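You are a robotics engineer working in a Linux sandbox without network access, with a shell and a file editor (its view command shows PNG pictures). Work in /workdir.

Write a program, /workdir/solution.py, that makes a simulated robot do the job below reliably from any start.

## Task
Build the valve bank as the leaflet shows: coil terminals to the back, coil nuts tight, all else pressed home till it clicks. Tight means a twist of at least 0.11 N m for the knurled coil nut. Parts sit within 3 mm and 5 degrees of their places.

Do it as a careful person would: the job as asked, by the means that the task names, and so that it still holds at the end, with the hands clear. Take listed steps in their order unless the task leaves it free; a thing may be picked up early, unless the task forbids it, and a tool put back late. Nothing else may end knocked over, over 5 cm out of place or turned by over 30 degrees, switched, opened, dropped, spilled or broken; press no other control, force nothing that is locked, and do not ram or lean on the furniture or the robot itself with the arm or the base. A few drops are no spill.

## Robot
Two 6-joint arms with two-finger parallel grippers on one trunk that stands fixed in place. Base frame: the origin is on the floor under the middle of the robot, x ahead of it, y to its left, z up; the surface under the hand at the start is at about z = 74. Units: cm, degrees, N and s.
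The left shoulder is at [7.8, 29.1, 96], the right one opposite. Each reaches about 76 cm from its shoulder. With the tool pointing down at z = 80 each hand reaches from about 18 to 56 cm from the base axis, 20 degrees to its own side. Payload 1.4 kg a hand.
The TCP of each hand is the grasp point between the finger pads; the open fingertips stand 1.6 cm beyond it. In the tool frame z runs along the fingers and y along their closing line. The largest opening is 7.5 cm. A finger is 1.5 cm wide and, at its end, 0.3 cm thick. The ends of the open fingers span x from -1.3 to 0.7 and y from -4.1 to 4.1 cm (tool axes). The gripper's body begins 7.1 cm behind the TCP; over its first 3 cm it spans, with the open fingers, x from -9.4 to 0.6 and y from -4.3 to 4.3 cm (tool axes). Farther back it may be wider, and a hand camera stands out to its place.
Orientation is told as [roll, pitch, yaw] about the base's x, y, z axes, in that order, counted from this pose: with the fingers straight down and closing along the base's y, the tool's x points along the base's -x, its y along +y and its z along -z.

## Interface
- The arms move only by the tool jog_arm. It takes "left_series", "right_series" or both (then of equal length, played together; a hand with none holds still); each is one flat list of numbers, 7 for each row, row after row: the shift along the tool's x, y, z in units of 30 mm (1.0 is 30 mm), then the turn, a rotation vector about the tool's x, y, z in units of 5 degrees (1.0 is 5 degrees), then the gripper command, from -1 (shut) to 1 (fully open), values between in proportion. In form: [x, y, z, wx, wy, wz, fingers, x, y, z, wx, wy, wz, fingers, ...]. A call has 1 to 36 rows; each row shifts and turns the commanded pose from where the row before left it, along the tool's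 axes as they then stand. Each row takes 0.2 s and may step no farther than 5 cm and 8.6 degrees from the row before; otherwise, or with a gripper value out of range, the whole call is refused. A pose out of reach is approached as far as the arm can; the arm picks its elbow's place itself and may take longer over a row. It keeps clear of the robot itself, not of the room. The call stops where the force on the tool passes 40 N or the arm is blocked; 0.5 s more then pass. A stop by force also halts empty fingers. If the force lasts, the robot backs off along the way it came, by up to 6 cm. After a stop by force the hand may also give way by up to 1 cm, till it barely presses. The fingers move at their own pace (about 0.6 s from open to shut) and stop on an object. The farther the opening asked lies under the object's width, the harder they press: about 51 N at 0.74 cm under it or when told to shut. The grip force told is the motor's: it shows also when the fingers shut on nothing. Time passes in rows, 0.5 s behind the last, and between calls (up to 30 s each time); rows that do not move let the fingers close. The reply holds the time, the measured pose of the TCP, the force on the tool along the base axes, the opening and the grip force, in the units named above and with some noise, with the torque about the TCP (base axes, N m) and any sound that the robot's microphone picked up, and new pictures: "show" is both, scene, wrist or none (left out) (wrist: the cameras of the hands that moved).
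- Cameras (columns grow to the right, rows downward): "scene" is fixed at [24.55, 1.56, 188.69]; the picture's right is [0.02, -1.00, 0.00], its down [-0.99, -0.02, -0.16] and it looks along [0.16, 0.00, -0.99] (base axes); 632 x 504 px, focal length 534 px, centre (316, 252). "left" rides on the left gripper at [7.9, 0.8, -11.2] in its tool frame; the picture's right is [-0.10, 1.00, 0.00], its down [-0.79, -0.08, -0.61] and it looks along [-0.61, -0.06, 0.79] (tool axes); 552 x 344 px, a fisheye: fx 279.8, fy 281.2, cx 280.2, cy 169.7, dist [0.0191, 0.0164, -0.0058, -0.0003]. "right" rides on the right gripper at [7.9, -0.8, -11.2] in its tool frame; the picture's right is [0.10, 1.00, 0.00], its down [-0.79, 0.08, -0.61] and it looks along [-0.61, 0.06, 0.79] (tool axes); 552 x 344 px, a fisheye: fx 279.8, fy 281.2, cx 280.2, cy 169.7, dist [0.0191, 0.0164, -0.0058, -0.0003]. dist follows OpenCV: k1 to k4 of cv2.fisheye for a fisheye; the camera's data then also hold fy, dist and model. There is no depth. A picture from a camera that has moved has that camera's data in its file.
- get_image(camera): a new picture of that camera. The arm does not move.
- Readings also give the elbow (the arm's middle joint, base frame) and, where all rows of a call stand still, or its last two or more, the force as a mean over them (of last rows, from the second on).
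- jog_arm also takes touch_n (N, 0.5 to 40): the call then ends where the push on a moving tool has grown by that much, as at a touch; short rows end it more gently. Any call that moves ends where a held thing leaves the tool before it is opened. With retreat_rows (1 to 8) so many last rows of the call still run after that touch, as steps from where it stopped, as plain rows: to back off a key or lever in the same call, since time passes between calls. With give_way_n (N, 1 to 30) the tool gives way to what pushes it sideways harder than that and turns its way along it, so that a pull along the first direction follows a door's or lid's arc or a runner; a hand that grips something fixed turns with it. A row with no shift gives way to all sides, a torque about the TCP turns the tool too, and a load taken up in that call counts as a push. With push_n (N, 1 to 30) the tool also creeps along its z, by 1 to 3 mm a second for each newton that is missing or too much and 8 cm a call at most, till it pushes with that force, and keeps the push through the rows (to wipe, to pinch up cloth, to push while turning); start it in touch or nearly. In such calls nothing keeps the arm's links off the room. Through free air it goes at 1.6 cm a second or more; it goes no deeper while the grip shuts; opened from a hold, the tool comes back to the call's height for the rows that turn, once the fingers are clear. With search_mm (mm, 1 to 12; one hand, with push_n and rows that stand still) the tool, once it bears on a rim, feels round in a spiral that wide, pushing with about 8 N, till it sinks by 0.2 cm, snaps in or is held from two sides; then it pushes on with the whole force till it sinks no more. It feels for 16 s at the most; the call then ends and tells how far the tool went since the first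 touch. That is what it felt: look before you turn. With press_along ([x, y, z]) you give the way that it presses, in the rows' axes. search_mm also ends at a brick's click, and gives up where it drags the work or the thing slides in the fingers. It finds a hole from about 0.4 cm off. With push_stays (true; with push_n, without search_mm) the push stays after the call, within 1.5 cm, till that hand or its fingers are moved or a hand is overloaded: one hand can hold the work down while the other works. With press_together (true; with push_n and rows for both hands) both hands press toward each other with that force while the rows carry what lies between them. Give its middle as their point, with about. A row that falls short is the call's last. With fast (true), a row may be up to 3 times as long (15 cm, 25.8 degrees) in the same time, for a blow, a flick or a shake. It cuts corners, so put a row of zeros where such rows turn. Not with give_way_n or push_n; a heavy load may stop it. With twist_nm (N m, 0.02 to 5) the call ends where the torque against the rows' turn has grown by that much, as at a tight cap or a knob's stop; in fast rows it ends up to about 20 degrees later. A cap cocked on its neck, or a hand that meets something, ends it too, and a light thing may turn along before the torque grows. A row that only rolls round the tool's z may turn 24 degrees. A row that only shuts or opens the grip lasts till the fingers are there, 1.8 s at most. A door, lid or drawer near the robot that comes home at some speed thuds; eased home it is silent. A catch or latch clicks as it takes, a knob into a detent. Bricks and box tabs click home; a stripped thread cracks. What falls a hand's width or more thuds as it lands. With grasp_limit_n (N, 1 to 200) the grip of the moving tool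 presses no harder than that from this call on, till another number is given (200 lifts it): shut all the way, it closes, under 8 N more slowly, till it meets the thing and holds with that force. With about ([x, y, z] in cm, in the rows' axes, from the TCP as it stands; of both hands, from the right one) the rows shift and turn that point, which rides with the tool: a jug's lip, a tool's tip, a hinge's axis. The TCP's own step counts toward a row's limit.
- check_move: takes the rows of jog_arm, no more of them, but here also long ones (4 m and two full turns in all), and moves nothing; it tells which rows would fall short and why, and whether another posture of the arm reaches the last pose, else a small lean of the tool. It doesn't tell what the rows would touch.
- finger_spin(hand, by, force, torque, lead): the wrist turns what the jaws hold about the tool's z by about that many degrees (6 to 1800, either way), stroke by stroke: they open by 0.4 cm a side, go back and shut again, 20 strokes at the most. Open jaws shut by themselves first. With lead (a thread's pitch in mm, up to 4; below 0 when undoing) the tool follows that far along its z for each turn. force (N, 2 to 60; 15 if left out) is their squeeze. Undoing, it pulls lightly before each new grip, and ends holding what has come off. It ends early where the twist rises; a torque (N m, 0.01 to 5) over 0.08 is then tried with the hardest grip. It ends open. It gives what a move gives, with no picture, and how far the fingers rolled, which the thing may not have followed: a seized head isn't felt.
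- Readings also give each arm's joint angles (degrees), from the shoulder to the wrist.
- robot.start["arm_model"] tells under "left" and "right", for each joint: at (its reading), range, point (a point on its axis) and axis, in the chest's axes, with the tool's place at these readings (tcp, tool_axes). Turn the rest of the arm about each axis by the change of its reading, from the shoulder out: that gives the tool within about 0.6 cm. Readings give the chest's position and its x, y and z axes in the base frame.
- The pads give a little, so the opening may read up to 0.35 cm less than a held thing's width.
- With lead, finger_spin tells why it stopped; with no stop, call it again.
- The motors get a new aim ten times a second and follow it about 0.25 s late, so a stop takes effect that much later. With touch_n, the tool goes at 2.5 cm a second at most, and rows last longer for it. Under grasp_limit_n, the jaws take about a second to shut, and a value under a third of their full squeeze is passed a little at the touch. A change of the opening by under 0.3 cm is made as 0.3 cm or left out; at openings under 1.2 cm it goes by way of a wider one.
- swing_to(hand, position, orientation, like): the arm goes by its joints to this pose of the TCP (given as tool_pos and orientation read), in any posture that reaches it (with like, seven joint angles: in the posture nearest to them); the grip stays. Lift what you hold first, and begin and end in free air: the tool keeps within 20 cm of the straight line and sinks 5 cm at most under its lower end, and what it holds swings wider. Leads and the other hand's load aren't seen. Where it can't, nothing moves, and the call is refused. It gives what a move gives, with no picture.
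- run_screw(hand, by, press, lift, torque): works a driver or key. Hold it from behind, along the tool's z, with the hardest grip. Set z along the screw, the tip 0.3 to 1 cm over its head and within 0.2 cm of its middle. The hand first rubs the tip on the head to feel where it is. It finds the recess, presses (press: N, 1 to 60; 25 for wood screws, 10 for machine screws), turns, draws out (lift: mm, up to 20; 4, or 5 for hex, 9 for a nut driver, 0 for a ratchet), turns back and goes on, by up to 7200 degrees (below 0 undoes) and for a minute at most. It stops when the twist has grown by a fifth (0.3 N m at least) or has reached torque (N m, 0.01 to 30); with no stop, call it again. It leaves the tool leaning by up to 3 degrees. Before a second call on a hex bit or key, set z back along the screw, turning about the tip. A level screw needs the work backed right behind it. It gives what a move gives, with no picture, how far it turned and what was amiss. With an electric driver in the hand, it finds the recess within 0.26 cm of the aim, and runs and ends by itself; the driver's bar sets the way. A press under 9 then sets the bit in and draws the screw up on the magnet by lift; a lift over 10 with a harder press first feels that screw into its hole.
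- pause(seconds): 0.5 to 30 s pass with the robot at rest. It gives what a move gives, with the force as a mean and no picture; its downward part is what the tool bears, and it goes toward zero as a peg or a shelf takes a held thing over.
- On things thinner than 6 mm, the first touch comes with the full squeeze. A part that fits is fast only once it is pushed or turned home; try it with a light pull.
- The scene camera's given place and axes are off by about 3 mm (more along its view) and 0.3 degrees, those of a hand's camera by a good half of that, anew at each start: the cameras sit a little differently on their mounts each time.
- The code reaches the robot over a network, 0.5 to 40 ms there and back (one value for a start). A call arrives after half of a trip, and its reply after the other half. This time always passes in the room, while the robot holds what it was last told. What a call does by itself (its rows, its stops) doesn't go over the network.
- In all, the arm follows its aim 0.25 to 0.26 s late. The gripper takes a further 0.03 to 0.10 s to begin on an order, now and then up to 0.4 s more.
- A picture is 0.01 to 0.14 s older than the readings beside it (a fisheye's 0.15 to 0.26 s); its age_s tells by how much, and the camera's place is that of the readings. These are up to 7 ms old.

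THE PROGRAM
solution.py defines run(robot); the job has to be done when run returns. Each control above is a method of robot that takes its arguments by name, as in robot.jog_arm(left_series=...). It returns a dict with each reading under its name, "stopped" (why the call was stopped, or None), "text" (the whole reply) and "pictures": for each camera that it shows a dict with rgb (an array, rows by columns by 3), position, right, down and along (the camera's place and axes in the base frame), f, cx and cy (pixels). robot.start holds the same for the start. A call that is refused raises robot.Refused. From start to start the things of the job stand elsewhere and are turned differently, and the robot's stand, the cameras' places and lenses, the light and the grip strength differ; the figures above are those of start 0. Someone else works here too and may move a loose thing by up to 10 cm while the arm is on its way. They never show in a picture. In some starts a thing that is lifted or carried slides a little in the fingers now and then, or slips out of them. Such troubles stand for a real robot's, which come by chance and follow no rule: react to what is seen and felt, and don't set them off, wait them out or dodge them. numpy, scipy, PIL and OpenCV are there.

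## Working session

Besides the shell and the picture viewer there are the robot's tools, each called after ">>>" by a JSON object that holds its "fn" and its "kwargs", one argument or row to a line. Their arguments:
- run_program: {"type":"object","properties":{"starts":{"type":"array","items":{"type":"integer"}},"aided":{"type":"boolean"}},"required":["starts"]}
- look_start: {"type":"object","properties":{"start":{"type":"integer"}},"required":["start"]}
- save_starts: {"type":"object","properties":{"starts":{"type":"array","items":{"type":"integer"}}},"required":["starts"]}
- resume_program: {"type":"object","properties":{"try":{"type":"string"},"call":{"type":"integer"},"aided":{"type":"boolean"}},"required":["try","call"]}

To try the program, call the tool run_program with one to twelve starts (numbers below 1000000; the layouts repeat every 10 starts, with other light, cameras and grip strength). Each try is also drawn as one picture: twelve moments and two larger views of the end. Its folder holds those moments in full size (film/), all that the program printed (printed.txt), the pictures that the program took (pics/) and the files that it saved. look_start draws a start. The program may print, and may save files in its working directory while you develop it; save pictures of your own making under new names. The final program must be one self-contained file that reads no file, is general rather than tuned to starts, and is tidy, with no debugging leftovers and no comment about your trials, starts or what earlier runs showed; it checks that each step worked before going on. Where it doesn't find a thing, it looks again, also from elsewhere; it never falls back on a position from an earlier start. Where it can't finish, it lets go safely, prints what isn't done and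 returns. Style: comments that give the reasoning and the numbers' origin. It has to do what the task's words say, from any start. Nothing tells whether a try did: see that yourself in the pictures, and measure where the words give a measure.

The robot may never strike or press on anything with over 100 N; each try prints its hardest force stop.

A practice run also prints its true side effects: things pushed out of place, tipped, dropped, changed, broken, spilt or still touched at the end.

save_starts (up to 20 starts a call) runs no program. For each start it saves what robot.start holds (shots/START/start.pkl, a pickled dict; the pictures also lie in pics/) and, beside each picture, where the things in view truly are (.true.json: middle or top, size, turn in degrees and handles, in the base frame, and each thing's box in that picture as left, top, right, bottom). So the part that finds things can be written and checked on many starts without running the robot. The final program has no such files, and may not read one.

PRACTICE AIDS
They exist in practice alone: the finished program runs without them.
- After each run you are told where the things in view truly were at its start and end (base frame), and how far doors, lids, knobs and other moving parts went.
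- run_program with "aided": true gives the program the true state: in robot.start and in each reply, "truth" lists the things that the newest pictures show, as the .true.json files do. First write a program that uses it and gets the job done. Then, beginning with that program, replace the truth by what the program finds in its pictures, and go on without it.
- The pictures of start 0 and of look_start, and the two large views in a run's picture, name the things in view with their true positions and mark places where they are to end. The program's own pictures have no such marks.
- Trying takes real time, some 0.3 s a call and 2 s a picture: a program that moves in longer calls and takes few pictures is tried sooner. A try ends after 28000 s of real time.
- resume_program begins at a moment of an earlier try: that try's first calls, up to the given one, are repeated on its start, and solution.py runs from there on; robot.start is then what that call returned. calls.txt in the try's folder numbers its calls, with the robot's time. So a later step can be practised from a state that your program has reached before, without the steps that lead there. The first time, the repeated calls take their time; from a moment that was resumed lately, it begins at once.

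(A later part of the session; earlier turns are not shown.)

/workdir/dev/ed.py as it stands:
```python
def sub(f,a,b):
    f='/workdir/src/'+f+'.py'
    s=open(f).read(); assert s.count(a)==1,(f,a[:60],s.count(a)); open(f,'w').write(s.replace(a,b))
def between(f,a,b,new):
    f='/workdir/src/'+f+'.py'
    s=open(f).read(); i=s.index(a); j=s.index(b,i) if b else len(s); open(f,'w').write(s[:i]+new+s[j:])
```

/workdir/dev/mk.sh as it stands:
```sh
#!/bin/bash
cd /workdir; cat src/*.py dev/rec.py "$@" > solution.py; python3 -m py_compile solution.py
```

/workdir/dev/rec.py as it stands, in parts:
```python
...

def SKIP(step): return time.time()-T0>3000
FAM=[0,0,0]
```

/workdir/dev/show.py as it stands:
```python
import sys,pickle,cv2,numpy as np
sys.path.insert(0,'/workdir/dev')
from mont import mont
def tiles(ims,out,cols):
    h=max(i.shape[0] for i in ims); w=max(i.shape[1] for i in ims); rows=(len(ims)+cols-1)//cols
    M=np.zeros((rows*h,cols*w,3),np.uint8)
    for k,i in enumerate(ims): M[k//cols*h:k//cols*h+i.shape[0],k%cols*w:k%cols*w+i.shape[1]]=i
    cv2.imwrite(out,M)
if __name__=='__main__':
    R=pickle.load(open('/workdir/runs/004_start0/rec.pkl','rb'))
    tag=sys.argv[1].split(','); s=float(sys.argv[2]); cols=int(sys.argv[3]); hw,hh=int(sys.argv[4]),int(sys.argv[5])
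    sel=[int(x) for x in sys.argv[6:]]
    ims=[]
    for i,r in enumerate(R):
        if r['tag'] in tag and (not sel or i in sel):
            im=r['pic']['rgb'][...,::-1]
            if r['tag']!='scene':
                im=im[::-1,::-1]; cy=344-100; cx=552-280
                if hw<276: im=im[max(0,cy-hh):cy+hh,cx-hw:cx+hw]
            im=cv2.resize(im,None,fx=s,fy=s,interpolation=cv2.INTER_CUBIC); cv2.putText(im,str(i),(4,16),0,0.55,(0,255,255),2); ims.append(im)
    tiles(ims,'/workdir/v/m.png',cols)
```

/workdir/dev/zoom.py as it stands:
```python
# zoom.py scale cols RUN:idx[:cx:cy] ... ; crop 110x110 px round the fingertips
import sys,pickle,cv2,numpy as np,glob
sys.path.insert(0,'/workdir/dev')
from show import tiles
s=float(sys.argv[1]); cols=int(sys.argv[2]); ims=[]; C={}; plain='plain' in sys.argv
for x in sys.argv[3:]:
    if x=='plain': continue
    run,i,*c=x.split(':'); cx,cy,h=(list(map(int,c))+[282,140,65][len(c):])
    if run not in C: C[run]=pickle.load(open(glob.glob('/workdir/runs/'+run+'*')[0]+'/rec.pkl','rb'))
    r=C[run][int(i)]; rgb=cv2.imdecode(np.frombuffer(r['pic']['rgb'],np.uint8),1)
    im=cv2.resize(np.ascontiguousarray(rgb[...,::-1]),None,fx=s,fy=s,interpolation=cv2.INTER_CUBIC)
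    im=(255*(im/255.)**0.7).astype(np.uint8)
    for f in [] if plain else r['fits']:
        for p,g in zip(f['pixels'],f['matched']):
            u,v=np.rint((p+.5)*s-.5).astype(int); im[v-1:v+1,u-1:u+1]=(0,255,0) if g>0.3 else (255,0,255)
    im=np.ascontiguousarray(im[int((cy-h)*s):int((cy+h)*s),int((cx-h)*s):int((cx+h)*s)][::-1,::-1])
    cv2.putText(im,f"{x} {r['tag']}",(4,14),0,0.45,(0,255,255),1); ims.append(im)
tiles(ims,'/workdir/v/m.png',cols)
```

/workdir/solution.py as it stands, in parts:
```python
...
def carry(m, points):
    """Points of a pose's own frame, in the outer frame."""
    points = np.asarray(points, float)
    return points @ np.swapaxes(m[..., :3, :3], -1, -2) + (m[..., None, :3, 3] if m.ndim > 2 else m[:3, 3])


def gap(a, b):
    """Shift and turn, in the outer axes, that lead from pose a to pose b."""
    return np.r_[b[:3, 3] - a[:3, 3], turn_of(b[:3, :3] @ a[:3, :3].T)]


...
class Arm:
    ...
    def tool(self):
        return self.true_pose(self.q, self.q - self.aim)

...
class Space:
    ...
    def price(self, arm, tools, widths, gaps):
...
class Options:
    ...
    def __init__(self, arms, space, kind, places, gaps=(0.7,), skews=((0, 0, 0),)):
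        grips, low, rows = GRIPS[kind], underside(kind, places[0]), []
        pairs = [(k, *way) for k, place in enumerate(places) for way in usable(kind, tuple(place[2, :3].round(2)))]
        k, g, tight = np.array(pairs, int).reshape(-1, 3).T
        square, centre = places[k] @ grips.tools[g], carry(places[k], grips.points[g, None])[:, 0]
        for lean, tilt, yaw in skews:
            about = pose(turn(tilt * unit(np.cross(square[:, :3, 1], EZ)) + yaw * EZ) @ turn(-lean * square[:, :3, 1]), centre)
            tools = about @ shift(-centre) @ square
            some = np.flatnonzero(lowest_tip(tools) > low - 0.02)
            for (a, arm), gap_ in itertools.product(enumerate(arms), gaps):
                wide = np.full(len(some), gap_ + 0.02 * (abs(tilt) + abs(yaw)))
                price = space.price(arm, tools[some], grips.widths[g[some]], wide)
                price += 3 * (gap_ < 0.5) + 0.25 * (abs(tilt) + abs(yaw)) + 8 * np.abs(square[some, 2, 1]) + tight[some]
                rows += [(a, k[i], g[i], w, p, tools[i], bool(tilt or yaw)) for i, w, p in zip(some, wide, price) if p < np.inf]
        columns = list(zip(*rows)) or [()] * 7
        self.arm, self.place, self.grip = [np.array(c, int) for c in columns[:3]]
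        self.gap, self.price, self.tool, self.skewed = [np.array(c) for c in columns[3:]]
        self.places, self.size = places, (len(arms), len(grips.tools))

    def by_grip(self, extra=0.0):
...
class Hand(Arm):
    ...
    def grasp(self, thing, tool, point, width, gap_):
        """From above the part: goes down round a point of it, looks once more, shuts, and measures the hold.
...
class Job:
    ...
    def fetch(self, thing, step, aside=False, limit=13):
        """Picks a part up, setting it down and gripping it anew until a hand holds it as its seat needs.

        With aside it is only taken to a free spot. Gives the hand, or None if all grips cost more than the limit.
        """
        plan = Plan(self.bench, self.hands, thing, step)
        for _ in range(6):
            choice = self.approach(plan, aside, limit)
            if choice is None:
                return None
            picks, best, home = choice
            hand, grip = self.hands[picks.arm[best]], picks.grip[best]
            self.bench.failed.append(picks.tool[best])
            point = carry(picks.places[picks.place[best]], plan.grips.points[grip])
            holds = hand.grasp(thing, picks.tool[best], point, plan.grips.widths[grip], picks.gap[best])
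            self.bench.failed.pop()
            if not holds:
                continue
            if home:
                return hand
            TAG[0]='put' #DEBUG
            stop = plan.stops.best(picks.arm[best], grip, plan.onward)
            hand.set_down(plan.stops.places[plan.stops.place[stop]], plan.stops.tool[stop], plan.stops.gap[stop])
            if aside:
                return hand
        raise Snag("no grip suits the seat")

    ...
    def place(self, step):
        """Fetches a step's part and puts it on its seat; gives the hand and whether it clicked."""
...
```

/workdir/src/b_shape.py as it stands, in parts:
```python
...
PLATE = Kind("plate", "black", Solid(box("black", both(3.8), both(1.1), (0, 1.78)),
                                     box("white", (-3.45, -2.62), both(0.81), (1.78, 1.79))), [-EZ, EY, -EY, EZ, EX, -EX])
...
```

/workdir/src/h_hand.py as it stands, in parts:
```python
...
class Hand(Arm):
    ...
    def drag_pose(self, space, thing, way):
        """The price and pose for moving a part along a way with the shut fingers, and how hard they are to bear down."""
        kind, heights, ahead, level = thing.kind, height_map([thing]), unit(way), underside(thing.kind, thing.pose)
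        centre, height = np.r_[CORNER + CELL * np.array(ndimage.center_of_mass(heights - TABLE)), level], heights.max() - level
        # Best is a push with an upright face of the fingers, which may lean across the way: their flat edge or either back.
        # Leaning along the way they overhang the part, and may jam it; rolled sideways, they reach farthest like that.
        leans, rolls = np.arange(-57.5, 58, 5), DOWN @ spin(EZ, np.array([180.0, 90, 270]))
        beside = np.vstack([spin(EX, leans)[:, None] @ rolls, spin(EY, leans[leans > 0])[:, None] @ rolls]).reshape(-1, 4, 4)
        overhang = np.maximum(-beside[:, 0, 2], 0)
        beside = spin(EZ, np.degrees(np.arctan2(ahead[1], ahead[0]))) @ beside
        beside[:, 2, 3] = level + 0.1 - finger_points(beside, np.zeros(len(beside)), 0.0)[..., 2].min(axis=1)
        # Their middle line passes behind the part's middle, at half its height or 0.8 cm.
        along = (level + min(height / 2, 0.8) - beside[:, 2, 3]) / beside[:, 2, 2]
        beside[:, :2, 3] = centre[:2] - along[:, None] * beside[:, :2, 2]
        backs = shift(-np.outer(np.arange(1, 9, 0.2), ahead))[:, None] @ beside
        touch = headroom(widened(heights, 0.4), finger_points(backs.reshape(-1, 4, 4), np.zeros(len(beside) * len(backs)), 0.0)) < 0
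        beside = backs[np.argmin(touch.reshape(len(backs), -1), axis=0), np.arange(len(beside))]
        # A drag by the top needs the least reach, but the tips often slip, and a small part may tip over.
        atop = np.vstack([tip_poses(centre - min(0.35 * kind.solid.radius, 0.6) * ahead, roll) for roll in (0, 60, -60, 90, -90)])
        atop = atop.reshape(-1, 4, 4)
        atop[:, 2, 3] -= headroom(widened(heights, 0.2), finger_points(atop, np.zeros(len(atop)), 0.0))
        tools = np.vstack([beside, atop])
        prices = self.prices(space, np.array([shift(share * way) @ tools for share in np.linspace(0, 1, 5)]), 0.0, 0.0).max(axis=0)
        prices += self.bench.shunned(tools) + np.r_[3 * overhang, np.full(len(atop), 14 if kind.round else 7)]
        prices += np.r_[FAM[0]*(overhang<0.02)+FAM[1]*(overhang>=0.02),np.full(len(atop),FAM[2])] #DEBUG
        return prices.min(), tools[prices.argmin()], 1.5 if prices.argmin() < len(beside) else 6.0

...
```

>>> {"fn": "run_program", "kwargs": {
  "starts": [1,7,8,9],
  "aided": true
}}

```text
start 1: the program ran to its end; ended at 801 s after 296 calls; force stops 0; side effects: none; picture: runs/026_start1/film.png
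truly, at the start (base frame, cm): plug-on coil middle [51.1, 37.2, 75.3], turned -59.0 degrees; plug-on coil middle [49.6, 23.0, 75.3], turned -101.0 degrees; plug-on coil middle [51.2, 27.8, 75.3], turned -88.0 degrees; plug-on coil middle [57.3, 27.7, 75.3], turned -87.0 degrees; blue bank valve middle [38.6, 20.8, 77.0], turned -72.0 degrees; green bank valve middle [43.5, 48.5, 75.1], turned -34.0 degrees; yellow bank valve middle [66.5, 14.7, 75.1], turned -155.0 degrees; orange bank valve middle [57.2, 50.7, 75.1], turned 97.0 degrees; knurled coil nut middle [37.1, -31.8, 74.6], turned -110.0 degrees; knurled coil nut middle [42.1, -5.5, 74.6], turned 158.0 degrees; knurled coil nut middle [29.0, -10.7, 74.6], turned 91.0 degrees; knurled coil nut middle [67.6, -9.3, 74.6], turned 73.0 degrees; blanking plate middle [67.2, -2.7, 74.9], turned -137.0 degrees; port stopper middle [37.6, -46.0, 74.6], turned -17.0 degrees; port stopper middle [50.9, -27.1, 74.6], turned 141.0 degrees; push-in gauge middle [42.8, -16.8, 76.1], turned -178.0 degrees
truly, at the end (base frame, cm): plug-on coil middle [51.1, 37.2, 75.3], turned -59.0 degrees; plug-on coil middle [49.6, 23.0, 75.3], turned -101.0 degrees; plug-on coil middle [51.2, 27.8, 75.3], turned -88.0 degrees; plug-on coil middle [57.3, 27.7, 75.3], turned -87.0 degrees; blue bank valve middle [38.6, 20.8, 77.0], turned -72.0 degrees; green bank valve middle [43.5, 48.5, 75.1], turned -34.0 degrees; yellow bank valve middle [66.9, 8.6, 75.1], turned -130.0 degrees; orange bank valve middle [56.4, 48.0, 75.1], turned 101.0 degrees; knurled coil nut middle [37.1, -31.8, 74.6], turned -110.0 degrees; knurled coil nut middle [42.1, -5.5, 74.6], turned 158.0 degrees; knurled coil nut middle [29.0, -10.7, 74.6],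 turned 91.0 degrees; knurled coil nut middle [61.5, -16.3, 74.6], turned 71.0 degrees; blanking plate middle [67.4, -2.0, 74.9], turned -101.0 degrees; port stopper middle [37.6, -46.0, 74.6], turned -17.0 degrees; port stopper middle [50.9, -27.1, 74.6], turned 141.0 degrees; push-in gauge middle [42.8, -16.8, 76.1], turned -178.0 degrees
nut [67. -9.] hook way [-5.2 -3. ] lean 33 roll -0.5 moved [-4.5 -2.3] rest 0
nut [ 62. -12.] hook way [-1.6 -5.8] lean 42 roll -0.0 moved [-1.2 -4.6] rest 0
plate [67. -3.] side way [-2.6  9.7] lean 38 roll 0.6 moved [0.8 4.3] rest 0
plate [67.  2.] side way [-1.6 -5.8] lean 38 roll -0.6 moved [-0.5 -3.3] rest 0
nipple [ 72. -36.] hook way [-5.8 -1.6] lean 42 roll -0.7 moved [-4.3 -0.7] rest 0
nipple [ 67. -37.] side way [0. 6.] lean 38 roll 0.6 moved [2.1 3.7] rest 0
silenc [ 68. -25.] hook way [-5.8  1.6] lean 38 roll 0.6 moved [-5.   1.1] rest 0
silenc [ 63. -24.] side way [-1.6  5.8] lean 28 roll 0.5 moved [-0.3  4.3] rest 0
yellow [66. 15.] side way [-1.6 -5.8] lean 28 roll -0.5 moved [-0.1 -2.6] rest 1
yellow [66. 12.] side way [-0. -6.] lean 23 roll -0.4 moved [ 0.7 -3.5] rest 1
orange [57. 51.] side way [-1.6 -5.8] lean 38 roll -0.6 moved [-0.5 -3.6] rest 1
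orange [56. 48.] side way [-5.2  3. ] lean 38 roll 0.6 moved [-0.2  0.6] rest 1
The valve bank is built.

start 7: the program ran to its end; ended at 779 s after 270 calls; force stops 0; side effects: none; picture: runs/026_start7/film.png
truly, at the start (base frame, cm): plug-on coil middle [66.7, 18.8, 75.3], turned -96.0 degrees; plug-on coil middle [64.9, 12.3, 75.3], turned -94.0 degrees; plug-on coil middle [52.3, 15.1, 75.3], turned -108.0 degrees; plug-on coil middle [60.4, -5.4, 75.3], turned -53.0 degrees; blue bank valve middle [38.1, 9.2, 77.0], turned -67.0 degrees; green bank valve middle [45.8, 32.3, 75.1], turned 88.0 degrees; yellow bank valve middle [73.0, 10.4, 75.1], turned 22.0 degrees; orange bank valve middle [75.8, 24.8, 75.1], turned 165.0 degrees; knurled coil nut middle [44.9, -38.5, 74.6], turned 45.0 degrees; knurled coil nut middle [57.5, -36.1, 74.6], turned -45.0 degrees; knurled coil nut middle [33.0, -54.9, 74.6], turned 104.0 degrees; knurled coil nut middle [38.9, -38.7, 74.6], turned -142.0 degrees; blanking plate middle [61.5, -18.4, 74.9], turned -63.0 degrees; port stopper middle [64.2, -41.4, 74.6], turned -115.0 degrees; port stopper middle [69.4, -57.6, 74.6], turned -12.0 degrees; push-in gauge middle [41.6, -31.8, 76.1], turned -174.0 degrees
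truly, at the end (base frame, cm): plug-on coil middle [56.4, 21.5, 75.3], turned -101.0 degrees; plug-on coil middle [65.5, 18.4, 75.3], turned -100.0 degrees; plug-on coil middle [52.3, 15.1, 75.3], turned -108.0 degrees; plug-on coil middle [60.4, -5.4, 75.3], turned -53.0 degrees; blue bank valve middle [38.1, 9.2, 77.0], turned -67.0 degrees; green bank valve middle [45.8, 32.3, 75.1], turned 88.0 degrees; yellow bank valve middle [74.3, 11.8, 75.1], turned 31.0 degrees; orange bank valve middle [67.9, 25.6, 77.0], turned 165.0 degrees; knurled coil nut middle [44.9, -38.5, 74.6], turned 45.0 degrees; knurled coil nut middle [49.7, -39.3, 74.6], turned -27.0 degrees; knurled coil nut middle [33.0, -54.9, 74.6], turned 104.0 degrees; knurled coil nut middle [38.9, -38.7, 74.6], turned -142.0 degrees; blanking plate middle [61.5, -18.4, 74.9], turned -63.0 degrees; port stopper middle [64.2, -41.4, 74.6], turned -115.0 degrees; port stopper middle [61.3, -53.2, 74.6], turned 120.0 degrees; push-in gauge middle [41.6, -31.8, 76.1], turned -174.0 degrees
orange [75. 25.] top way [-15.5   4.1] lean 45 roll 0.7 moved [-3.9  1.5] rest 0
orange [71. 26.] hook way [-5.8 -1.6] lean 48 roll -0.7 moved [-3.5 -0.8] rest 0
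yellow [72. 10.] top way [-3.   5.2] lean 45 roll 0.7 moved [-0.5  0.2] rest 1
yellow [72. 11.] side way [3.  5.2] lean 42 roll 0.7 moved [1.9 1.4] rest 1
stoppe [ 69. -58.] hook way [-5.2  3. ] lean 48 roll -0.7 moved [-4.6  1.5] rest 0
stoppe [ 64. -56.] hook way [-4.2  4.2] lean 28 roll 0.5 moved [-3.7  3.1] rest 0
nut [ 57. -36.] hook way [-5.2 -3. ] lean 18 roll -0.0 moved [-3.6 -2.2] rest 0
nut [ 53. -38.] side way [-5.8 -1.6] lean 8 roll -0.0 moved [-3.7 -1.3] rest 0
coil [66. 19.] hook way [-5.8  1.6] lean 32 roll 0.5 moved [-4.8  1.2] rest 0
coil [61. 20.] hook way [-5.8  1.6] lean 18 roll 0.3 moved [-5.2  1.4] rest 0
coil [64. 12.] side way [0. 6.] lean 32 roll 0.5 moved [0.2 2.7] rest 0
coil [65. 15.] side way [0. 6.] lean 32 roll -0.0 moved [0.3 3.5] rest 0
The valve bank is built.

start 8: the program ran to its end; ended at 780 s after 277 calls; force stops 0; side effects: none; picture: runs/026_start8/film.png
truly, at the start (base frame, cm): plug-on coil middle [44.2, 21.0, 75.3], turned 136.0 degrees; plug-on coil middle [49.8, 13.5, 75.3], turned 78.0 degrees; plug-on coil middle [61.6, 12.0, 75.3], turned -91.0 degrees; plug-on coil middle [57.8, 7.3, 75.3], turned -83.0 degrees; blue bank valve middle [64.1, 21.0, 75.1], turned -26.0 degrees; green bank valve middle [45.8, 34.8, 75.1], turned 166.0 degrees; yellow bank valve middle [30.7, -6.7, 75.1], turned -76.0 degrees; orange bank valve middle [29.0, 29.4, 75.1], turned -15.0 degrees; knurled coil nut middle [39.0, -17.9, 74.6], turned 80.0 degrees; knurled coil nut middle [39.6, -64.1, 74.6], turned 138.0 degrees; knurled coil nut middle [40.0, -28.2, 74.6], turned -110.0 degrees; knurled coil nut middle [70.7, -55.9, 74.6], turned -69.0 degrees; blanking plate middle [68.9, 7.2, 74.9],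 turned 176.0 degrees; port stopper middle [55.1, -63.4, 74.6], turned -9.0 degrees; port stopper middle [63.6, -55.7, 74.6], turned -21.0 degrees; push-in gauge middle [58.3, -33.3, 76.1], turned 57.0 degrees
truly, at the end (base frame, cm): plug-on coil middle [44.2, 21.0, 75.3], turned 136.0 degrees; plug-on coil middle [49.8, 13.5, 75.3], turned 78.0 degrees; plug-on coil middle [58.9, 13.7, 75.3], turned -67.0 degrees; plug-on coil middle [57.8, 7.3, 75.3], turned -83.0 degrees; blue bank valve middle [54.6, 21.1, 75.1], turned -8.0 degrees; green bank valve middle [45.8, 34.8, 75.1], turned 166.0 degrees; yellow bank valve middle [30.7, -6.7, 75.1], turned -76.0 degrees; orange bank valve middle [29.0, 29.4, 75.1], turned -15.0 degrees; knurled coil nut middle [39.0, -17.9, 74.6], turned 80.0 degrees; knurled coil nut middle [39.6, -64.1, 74.6], turned 138.0 degrees; knurled coil nut middle [40.0, -28.2, 74.6], turned -110.0 degrees; knurled coil nut middle [64.1, -51.5, 74.6], turned -154.0 degrees; blanking plate middle [58.2, -9.4, 74.9], turned 172.0 degrees; port stopper middle [55.3, -59.6, 74.7], turned -96.0 degrees; port stopper middle [52.7, -58.4, 74.6], turned -9.0 degrees; push-in gauge middle [58.3, -33.3, 76.1], turned 57.0 degrees
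nut [ 70. -56.] top way [-7.1  7.1] lean 50 roll -0.8 moved [-2.7  1.3] rest 0
nut [ 68. -55.] hook way [-4.2  4.2] lean 48 roll 0.7 moved [-3.9  3.3] rest 0
plate [68.  7.] top way [-11.3 -11.3] lean 40 roll -0.6 moved [-8.8 -9.3] rest 0
plate [59. -2.] side way [-2.6 -9.7] lean 28 roll -0.5 moved [-1.7 -7.5] rest 0
stoppe [ 63. -56.] side way [-3.  -5.2] lean 42 roll -0.0 moved [-1.4 -3.4] rest 0
stoppe [ 62. -59.] hook way [-16.   0.] lean 53 roll 0.8 moved [-9.2  1.5] rest 0
stoppe [ 55. -64.] side way [-5.2 -3. ] lean 38 roll -0.6 moved [-1.3 -1.5] rest 0
stoppe [ 53. -65.] side way [4.2 4.2] lean 38 roll 0.6 moved [1.6 5.6] rest 0
blue v [64. 21.] hook way [-10.   0.] lean 32 roll -0.5 moved [-6.2 -1.6] rest 1
blue v [57. 19.] hook way [-5.8  1.6] lean 18 roll 0.3 moved [-3.1  1.2] rest 1
coil [61. 12.] side way [-1.6  5.8] lean 32 roll -0.0 moved [-1.   3.7] rest 0
coil [60. 16.] side way [-4.2 -4.2] lean 32 roll -0.5 moved [-1.7 -2.4] rest 0
The valve bank is built.

start 9: the program ran to its end; ended at 729 s after 258 calls; force stops 0; side effects: none; picture: runs/026_start9/film.png
truly, at the start (base frame, cm): plug-on coil middle [40.9, 25.9, 75.3], turned 143.0 degrees; plug-on coil middle [43.4, 14.5, 75.3], turned -87.0 degrees; plug-on coil middle [56.1, 10.0, 75.3], turned -106.0 degrees; plug-on coil middle [59.0, 1.3, 75.3], turned 114.0 degrees; blue bank valve middle [47.5, 9.2, 77.0], turned -91.0 degrees; green bank valve middle [49.0, 25.7, 75.1], turned -93.0 degrees; yellow bank valve middle [62.1, -18.6, 75.1], turned 51.0 degrees; orange bank valve middle [31.9, 27.9, 75.1], turned 35.0 degrees; knurled coil nut middle [34.3, -32.6, 74.6], turned -53.0 degrees; knurled coil nut middle [61.1, -27.7, 74.6], turned 146.0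 degrees; knurled coil nut middle [41.9, -49.9, 74.6], turned -129.0 degrees; knurled coil nut middle [47.6, -69.4, 74.6], turned 30.0 degrees; blanking plate middle [71.7, 26.4, 74.9], turned -10.0 degrees; port stopper middle [63.0, -35.5, 74.6], turned -116.0 degrees; port stopper middle [41.1, -28.3, 74.6], turned 53.0 degrees; push-in gauge middle [36.5, -58.0, 76.1], turned -126.0 degrees
truly, at the end (base frame, cm): plug-on coil middle [40.9, 25.9, 75.3], turned 143.0 degrees; plug-on coil middle [43.4, 14.5, 75.3], turned -87.0 degrees; plug-on coil middle [56.1, 10.0, 75.3], turned -106.0 degrees; plug-on coil middle [57.3, 2.5, 75.3], turned 90.0 degrees; blue bank valve middle [47.5, 9.2, 77.0], turned -91.0 degrees; green bank valve middle [49.0, 25.7, 75.1], turned -93.0 degrees; yellow bank valve middle [62.3, -19.5, 75.1], turned 85.0 degrees; orange bank valve middle [31.9, 27.9, 75.1], turned 35.0 degrees; knurled coil nut middle [34.3, -32.6, 74.6], turned -53.0 degrees; knurled coil nut middle [55.6, -22.7, 74.6], turned 143.0 degrees; knurled coil nut middle [41.9, -49.9, 74.6], turned -129.0 degrees; knurled coil nut middle [41.7, -65.4, 74.6], turned 50.0 degrees; blanking plate middle [53.3, 32.2, 74.9], turned -34.0 degrees; port stopper middle [55.3, -30.5, 74.6], turned -36.0 degrees; port stopper middle [41.1, -28.3, 74.6], turned 53.0 degrees; push-in gauge middle [36.5, -58.0, 76.1], turned -126.0 degrees
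nut [ 48. -70.] side way [-6.  0.] lean 53 roll -0.8 moved [-3.1 -0.4] rest 0
nut [ 45. -70.] hook way [-3.   5.2] lean 18 roll 0.3 moved [-2.5  4.6] rest 0
plate [72. 26.] hook way [-15.5   4.1] lean 42 roll 0.7 moved [-14.9   3.5] rest 0
plate [57. 30.] side way [-5.2  3. ] lean 23 roll -0.0 moved [-3.4  2.1] rest 0
nut [ 62. -28.] hook way [-6.  0.] lean 12 roll 0.2 moved [-5.1  0. ] rest 0
nut [ 56. -28.] hook way [0. 6.] lean 2 roll -0.0 moved [0.1 4.9] rest 0
coil [60.  1.] side way [-3.  -5.2] lean 28 roll -0.5 moved [-1.1 -2.4] rest 0
coil [58. -1.] side way [-1.6  5.8] lean 23 roll 0.4 moved [-0.3  3.6] rest 0
stoppe [ 63. -36.] hook way [-5.8  1.6] lean 18 roll 0.3 moved [-4.4  2.6] rest 0
stoppe [ 59. -33.] hook way [-3.   5.2] lean 23 roll -0.0 moved [-2.9  2.4] rest 0
yellow [ 63. -19.] side way [-3.   5.2] lean 28 roll 0.5 moved [-0.5  2. ] rest 1
yellow [ 62. -17.] side way [-0. -6.] lean 28 roll -0.5 moved [ 1.  -2.6] rest 1
The valve bank is built.
```

```bash
cd /workdir; PYTHONPATH=dev python3 - <<'E'
from ed import *
sub('h_hand','''        # Best is a push with an upright face of the fingers, which may lean across the way: their flat edge or either back.
        # Leaning along the way they overhang the part, and may jam it; rolled sideways, they reach farthest like that.
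''','''        # The fingers come down behind the part, with their flat edge or either back toward it. Best they lean along
        # the way, as a rake does; leaning across it they get less far, since the wrist gives.
''')
sub('h_hand','''        overhang = np.maximum(-beside[:, 0, 2], 0)
''','''        across = np.abs(beside[:, 1, 2])
''')
sub('h_hand','np.r_[3 * overhang, np.full(len(atop), 14 if kind.round else 7)]','np.r_[5 * across, np.full(len(atop), 10 if kind is PLATE else 16)]')
sub('h_hand','''        prices += np.r_[FAM[0]*(overhang<0.02)+FAM[1]*(overhang>=0.02),np.full(len(atop),FAM[2])] #DEBUG
''','')
E
sed -i '/^FAM/d' dev/rec.py; cat dev/lg.sh; dev/lg.sh 024_start0 'look 214 ' 'look 216 ' 'pulse' | cut -c1-200
```

```text
#!/bin/bash
# lg.sh RUN 'from' 'to' [grep -v pattern]
sed -n "/===== $2/,/===== ${3:-zzz}/p" /workdir/runs/$1/log.txt | grep -v "${4:-poise\|pulse\|obs \|held \|look \|found \|fitted\|press [0-9]}" | sed 's/; the commanded pose is now the measured one//; s/  */ /g' | cut -c1-${W:-190}
```

```bash
cd /workdir/dev; python3 zoom.py 3 3 024_start0:214 024_start0:215 024_start0:217
```

```text
(no output)
```

View /workdir/v/m.png

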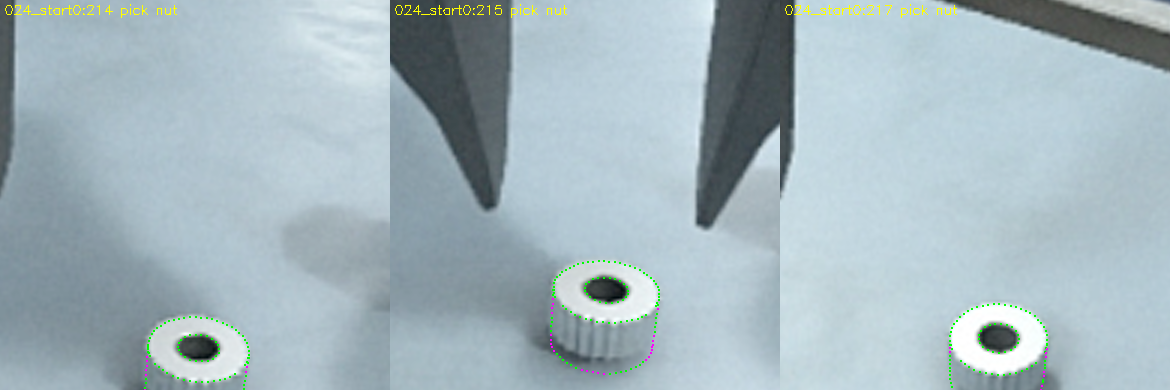

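```bash
cd /workdir; sed -n '/look 214 /,/look 216 /p' runs/024_start0/log.txt | sed 's/  */ /g' | cut -c1-220
```

```text
 look 214 pick nut 2603.6
 rest 0 11.25 1.87 0.73 94
 rest 1 6.02 0.96 0.43 94
 find nut [-0.31 -0.31 0. ] 0
 obs 1 1.2 reach 20 share 0.74 119 [-0.23 -0.2 -0.05 0. 0.05 -0. ]
 pick nut R [ 26.71 -32.31 74.61] lean 30.0 yaw 91.21 w 2.05 $ 3.12 5.77 True False
 look 215 pick nut 2607.7
 obs 1 1.2 reach 21 share 0.68 127 [-0.03 -0. -0.01 0.03 0.03 0. ]
 poise -0.27 [ 0.04 0.01 0. -0.2 0.28 -0.53] [-0.2 -0.14 -0.49 0.34 0.12 -0.17]
 poise 0.2 [ 0.61 -0.19 0. -0.84 -1.11 -0.48] [-0.1 0.66 -0.38 -0.34 0. -0.08]
 pulse [-1.29 0. 0. ] [ 0.11 -0.14 0.02 -1.55 0.01 0.02] [1.29 1.45 1.06 0.9 1.53 1.47]
 poise 0.15 [-0.11 0.02 0. -0.24 0.61 -0.58] [-0.19 -0.09 -0.51 0.53 0.1 -0.3 ]
 lower 1.02 3.08 [-0.12 2.11 -1.23 1.17 0.05 -0.02] [-2. 1.54]
 touch True 0.09 -0.08
 grasp nut width 1.17 2.05 50.9 [-0.05 0.01 0.12 -0.88 -0.9 -0.36]
SNAG nut on the yellow valve Snag('the fingers missed the part') ['place', 'place', 'fetch', 'grasp']
 look 216 survey
```

```bash
cd /workdir; PYTHONPATH=dev python3 - <<'E'
from ed import *
sub('g_plan','''        self.places, self.size = places, (len(arms), len(grips.tools))
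''','''        self.places, self.space, self.size = places, space, (len(arms), len(grips.tools))

    def widest(self, arm, option, width):
        """The gap a side that leaves most room for error at no more risk; on its way down the hand drifts by up to 0.6 cm."""
        gaps = np.array([1.4, 1.05, self.gap[option]])
        return gaps[self.space.price(arm, self.tool[[option] * 3], np.full(3, width), gaps).argmin()]
''')
sub('i_job','''            point = carry(picks.places[picks.place[best]], plan.grips.points[grip])
            holds = hand.grasp(thing, picks.tool[best], point, plan.grips.widths[grip], picks.gap[best])
''','''            point, width = carry(picks.places[picks.place[best]], plan.grips.points[grip]), plan.grips.widths[grip]
            holds = hand.grasp(thing, picks.tool[best], point, width, picks.widest(hand, best, width))
''')
E
sed -i 's/time.time()-T0>3000/time.time()-T0>4500/' dev/rec.py; dev/mk.sh; python3 dev/undef.py solution.py
```

```text
undefined set()
unknown self attrs {'STEP'}
unused set()
```

>>> {"fn": "run_program", "kwargs": {
  "starts": [4,5,6,8],
  "aided": true
}}

```text
start 4: the program ran to its end; ended at 3256 s after 2061 calls; force stops 0; side effects: none; picture: runs/027_start4/film.png
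truly, at the start (base frame, cm): plug-on coil middle [45.2, 43.1, 75.3], turned 35.0 degrees; plug-on coil middle [66.7, 24.1, 75.3], turned -80.0 degrees; plug-on coil middle [54.3, 24.9, 75.3], turned -68.0 degrees; plug-on coil middle [51.1, 18.0, 75.3], turned -108.0 degrees; blue bank valve middle [45.4, 24.6, 77.0], turned -105.0 degrees; green bank valve middle [33.8, 33.7, 75.1], turned 0.0 degrees; yellow bank valve middle [32.7, 11.6, 75.1], turned -121.0 degrees; orange bank valve middle [66.5, 39.1, 75.1], turned 45.0 degrees; knurled coil nut middle [69.8, -45.7, 74.6], turned -45.0 degrees; knurled coil nut middle [40.4, -34.6, 74.6], turned -14.0 degrees; knurled coil nut middle [62.8, -34.0, 74.6], turned -153.0 degrees; knurled coil nut middle [39.2, -16.8, 74.6], turned 49.0 degrees; blanking plate middle [62.1, 12.9, 74.9], turned -71.0 degrees; port stopper middle [67.7, -34.6, 74.6], turned 73.0 degrees; port stopper middle [60.8, -52.8, 74.6], turned 131.0 degrees; push-in gauge middle [45.8, -56.0, 76.1], turned -168.0 degrees
truly, at the end (base frame, cm): plug-on coil middle [51.6, -11.8, 81.7], turned -89.0 degrees; plug-on coil middle [51.6, -7.0, 81.7], turned -91.0 degrees; plug-on coil middle [51.6, -2.4, 81.8], turned -90.0 degrees; plug-on coil middle [51.6, 2.6, 81.7], turned -91.0 degrees; blue bank valve middle [48.5, 2.6, 80.6], turned -90.0 degrees; green bank valve middle [48.5, -2.3, 80.7], turned -90.0 degrees; yellow bank valve middle [48.5, -7.0, 80.6], turned -90.0 degrees; orange bank valve middle [48.5, -11.8, 80.7], turned -90.0 degrees; knurled coil nut middle [50.9, -11.8, 83.6], turned 127.0 degrees; knurled coil nut middle [50.9, -7.0, 83.6], turned -170.0 degrees; knurled coil nut middle [50.9, -2.4, 83.6], turned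 -14.0 degrees; knurled coil nut middle [50.9, 2.7, 83.6], turned 168.0 degrees; blanking plate middle [48.5, -16.6, 78.5], turned -90.0 degrees; port stopper middle [45.8, -7.0, 80.8], turned 106.0 degrees; port stopper middle [45.8, -11.8, 80.8], turned -75.0 degrees; push-in gauge middle [50.5, 8.0, 78.3], turned -105.0 degrees
plate: a finger has landed on something
The valve bank is built.

start 5: the program ran to its end; ended at 2971 s after 1952 calls; force stops 0; side effects: none; picture: runs/027_start5/film.png
truly, at the start (base frame, cm): plug-on coil middle [59.7, 35.2, 75.3], turned -8.0 degrees; plug-on coil middle [60.3, 22.8, 75.3], turned -76.0 degrees; plug-on coil middle [44.0, 27.7, 75.3], turned -81.0 degrees; plug-on coil middle [51.0, 22.1, 75.3], turned -53.0 degrees; blue bank valve middle [36.8, 23.5, 77.0], turned -90.0 degrees; green bank valve middle [57.7, 45.1, 75.1], turned 46.0 degrees; yellow bank valve middle [36.3, -1.6, 75.1], turned -20.0 degrees; orange bank valve middle [33.7, 35.1, 75.1], turned -2.0 degrees; knurled coil nut middle [63.2, -40.7, 74.6], turned -123.0 degrees; knurled coil nut middle [63.3, -35.7, 74.6], turned 58.0 degrees; knurled coil nut middle [57.0, -28.5, 74.6], turned -67.0 degrees; knurled coil nut middle [34.4, -30.7, 74.6], turned 175.0 degrees; blanking plate middle [33.0, 12.1, 74.9], turned 57.0 degrees; port stopper middle [57.2, -16.7, 74.6], turned -93.0 degrees; port stopper middle [37.3, -20.3, 74.6], turned -71.0 degrees; push-in gauge middle [59.4, 0.4, 76.1], turned -179.0 degrees
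truly, at the end (base frame, cm): plug-on coil middle [51.6, -12.0, 81.7], turned -91.0 degrees; plug-on coil middle [51.6, -2.3, 81.7], turned -92.0 degrees; plug-on coil middle [51.6, -7.0, 81.7], turned -91.0 degrees; plug-on coil middle [51.5, 2.4, 81.8], turned -94.0 degrees; blue bank valve middle [48.5, 2.6, 80.7], turned -91.0 degrees; green bank valve middle [48.5, -2.2, 80.6], turned -90.0 degrees; yellow bank valve middle [48.5, -7.0, 80.6], turned -90.0 degrees; orange bank valve middle [48.5, -11.9, 80.7], turned -90.0 degrees; knurled coil nut middle [50.9, -12.0, 83.6], turned 25.0 degrees; knurled coil nut middle [50.9, -7.0, 83.6], turned -168.0 degrees; knurled coil nut middle [50.8, 2.5, 83.7], turned 35.0 degrees; knurled coil nut middle [50.9, -2.2, 83.6], turned -154.0 degrees; blanking plate middle [48.5, -16.6, 78.5], turned -90.0 degrees; port stopper middle [45.8, -7.0, 80.8], turned 125.0 degrees; port stopper middle [45.8, -11.9, 81.0], turned 160.0 degrees; push-in gauge middle [50.5, 8.0, 78.3], turned 101.0 degrees
The valve bank is built.

start 6: the program ran to its end; ended at 3306 s after 1980 calls; force stops 0; side effects: none; picture: runs/027_start6/film.png
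truly, at the start (base frame, cm): plug-on coil middle [66.1, 22.6, 75.3], turned -87.0 degrees; plug-on coil middle [56.2, 22.9, 75.3], turned -110.0 degrees; plug-on coil middle [48.6, 7.2, 75.3], turned -111.0 degrees; plug-on coil middle [65.2, 6.1, 75.3], turned -61.0 degrees; blue bank valve middle [37.5, 2.0, 77.0], turned -106.0 degrees; green bank valve middle [40.9, 28.0, 75.1], turned 80.0 degrees; yellow bank valve middle [63.0, -3.9, 75.1], turned -66.0 degrees; orange bank valve middle [42.5, 16.3, 77.0], turned -117.0 degrees; knurled coil nut middle [37.8, -14.8, 74.6], turned -75.0 degrees; knurled coil nut middle [34.0, -48.8, 74.6], turned 84.0 degrees; knurled coil nut middle [37.4, -24.3, 74.6], turned -151.0 degrees; knurled coil nut middle [37.6, -29.6, 74.6], turned -17.0 degrees; blanking plate middle [60.0, 29.8, 74.9], turned 124.0 degrees; port stopper middle [63.2, -54.8, 74.6], turned 101.0 degrees; port stopper middle [39.6, -40.9, 74.6], turned -64.0 degrees; push-in gauge middle [34.0, -41.9, 76.1], turned -158.0 degrees
truly, at the end (base frame, cm): plug-on coil middle [51.6, -21.8, 81.7], turned -90.0 degrees; plug-on coil middle [51.6, -17.0, 81.7], turned -90.0 degrees; plug-on coil middle [51.6, -7.4, 81.7], turned -90.0 degrees; plug-on coil middle [51.5, -12.2, 81.7], turned -90.0 degrees; blue bank valve middle [48.5, -7.4, 80.6], turned -90.0 degrees; green bank valve middle [48.5, -12.2, 80.6], turned -90.0 degrees; yellow bank valve middle [48.5, -17.0, 80.6], turned -90.0 degrees; orange bank valve middle [48.5, -21.8, 80.6], turned -90.0 degrees; knurled coil nut middle [50.9, -7.5, 83.6], turned 64.0 degrees; knurled coil nut middle [50.9, -21.8, 83.6], turned -143.0 degrees; knurled coil nut middle [50.9, -12.3, 83.6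], turned -9.0 degrees; knurled coil nut middle [50.9, -17.0, 83.6], turned 4.0 degrees; blanking plate middle [48.5, -26.6, 78.5], turned -90.0 degrees; port stopper middle [45.8, -21.8, 80.8], turned -66.0 degrees; port stopper middle [45.8, -17.0, 80.8], turned 119.0 degrees; push-in gauge middle [50.5, -2.0, 78.3], turned -118.0 degrees
blue valve: the part is not where it was
back silencer: the looks at the part do not agree
back silencer: the looks at the part do not agree
back silencer: the looks at the part do not agree
back silencer: the looks at the part do not agree
back silencer: the looks at the part do not agree
back silencer: the looks at the part do not agree
back silencer: the looks at the part do not agree
The valve bank is built.

start 8: the program ran to its end; ended at 6427 s after 3312 calls; force stops 0; side effects: none; picture: runs/027_start8/film.png
truly, at the start (base frame, cm): plug-on coil middle [44.2, 21.0, 75.3], turned 136.0 degrees; plug-on coil middle [49.8, 13.5, 75.3], turned 78.0 degrees; plug-on coil middle [61.6, 12.0, 75.3], turned -91.0 degrees; plug-on coil middle [57.8, 7.3, 75.3], turned -83.0 degrees; blue bank valve middle [64.1, 21.0, 75.1], turned -26.0 degrees; green bank valve middle [45.8, 34.8, 75.1], turned 166.0 degrees; yellow bank valve middle [30.7, -6.7, 75.1], turned -76.0 degrees; orange bank valve middle [29.0, 29.4, 75.1], turned -15.0 degrees; knurled coil nut middle [39.0, -17.9, 74.6], turned 80.0 degrees; knurled coil nut middle [39.6, -64.1, 74.6], turned 138.0 degrees; knurled coil nut middle [40.0, -28.2, 74.6], turned -110.0 degrees; knurled coil nut middle [70.7, -55.9, 74.6], turned -69.0 degrees; blanking plate middle [68.9, 7.2, 74.9], turned 176.0 degrees; port stopper middle [55.1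, -63.4, 74.6], turned -9.0 degrees; port stopper middle [63.6, -55.7, 74.6], turned -21.0 degrees; push-in gauge middle [58.3, -33.3, 76.1], turned 57.0 degrees
truly, at the end (base frame, cm): plug-on coil middle [51.5, -21.8, 81.7], turned -90.0 degrees; plug-on coil middle [51.6, -12.3, 81.7], turned -90.0 degrees; plug-on coil middle [51.6, -16.9, 81.7], turned -90.0 degrees; plug-on coil middle [51.6, -7.5, 81.7], turned -90.0 degrees; blue bank valve middle [48.5, -7.4, 80.6], turned -90.0 degrees; green bank valve middle [48.5, -12.3, 80.6], turned -90.0 degrees; yellow bank valve middle [48.5, -17.0, 80.6], turned -90.0 degrees; orange bank valve middle [48.5, -21.8, 80.6], turned -90.0 degrees; knurled coil nut middle [50.9, -7.4, 83.6], turned -174.0 degrees; knurled coil nut middle [50.9, -17.0, 83.6], turned -71.0 degrees; knurled coil nut middle [50.9, -12.3, 83.6], turned 3.0 degrees; knurled coil nut middle [69.9, -55.3, 75.1], turned -129.0 degrees; blanking plate middle [48.5, -26.6, 78.5], turned -90.0 degrees; port stopper middle [45.8, -21.8, 80.8], turned -93.0 degrees; port stopper middle [45.8, -17.0, 80.8], turned 145.0 degrees; push-in gauge middle [50.5, -2.0, 78.3], turned 64.0 degrees
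blue valve: the looks at the part do not agree
blue valve: the looks at the part do not agree
blue valve: the looks at the part do not agree
blue valve: the part is not where it was
nut on the orange valve: it is nowhere to be seen
nut on the orange valve: no hand can take it
nut on the orange valve: the part is not where it was
nut on the orange valve: the part is not where it was
nut on the orange valve: the part is not where it was
nut on the orange valve: it is nowhere to be seen
nut on the orange valve: it is nowhere to be seen
nut on the orange valve: it is nowhere to be seen
nut on the orange valve: it is nowhere to be seen
nut on the orange valve: the fingers missed the part
nut on the orange valve: the fingers missed the part
nut on the orange valve: the part is not where it was
Not done: nut on the orange valve
```

```bash
cd /workdir && ls && wc -l src/*.py && python3 dev/st.py 027 2>&1 | cut -c1-220 | head -150
```

```text
__pycache__
dev
pics
runs
shots
solution.py
src
start0
v
    75 src/a_head.py
   188 src/b_shape.py
   278 src/c_see.py
   384 src/e_arm.py
   140 src/f_room.py
   251 src/g_plan.py
   514 src/h_hand.py
   351 src/i_job.py
  2181 total
## 027_start4
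pre: | blue: R30 L20s! | green: L0 L-30 L20! | yellow: L-30 R20! | orange: L50 R20! | plate: <a finger has l> L30 R10! | coil blue: L20+ | coil green: L30+ | coil yellow: L40+ | coil orange: L0 R10+ | nut blue: L30+(15) 
## 027_start5
pre: | blue: R30 L10! | green: L50 L20! | yellow: L40 R20! | orange: L0 L-40 R20! | plate: R10! | coil blue: L20+ | coil green: L30+ | coil yellow: L40+ | coil orange: L50+ | nut blue: R30+(16) | nut green: R20+(15) | nu
## 027_start6
pre: | blue: R30 L40 <is not where i> R10! | green: L50 R20! | yellow: L50 R20! | orange: L10 R20! | plate: L30 R10! | coil blue: R30+ | coil green: R10+ | coil yellow: L20 R10+ | coil orange: L40 R10+ | nut blue: R20+(1
## 027_start8
pre: | blue: blk L30 drag <looks at do no> <looks at do no> <looks at do no> drag drag <is not where i> L40 R10s! | green: L0 L50 R20s! | yellow: L50 R20s! | orange: L20 L40 R20s! | plate: L0 R10! | coil blue: L30 R20+ |
```

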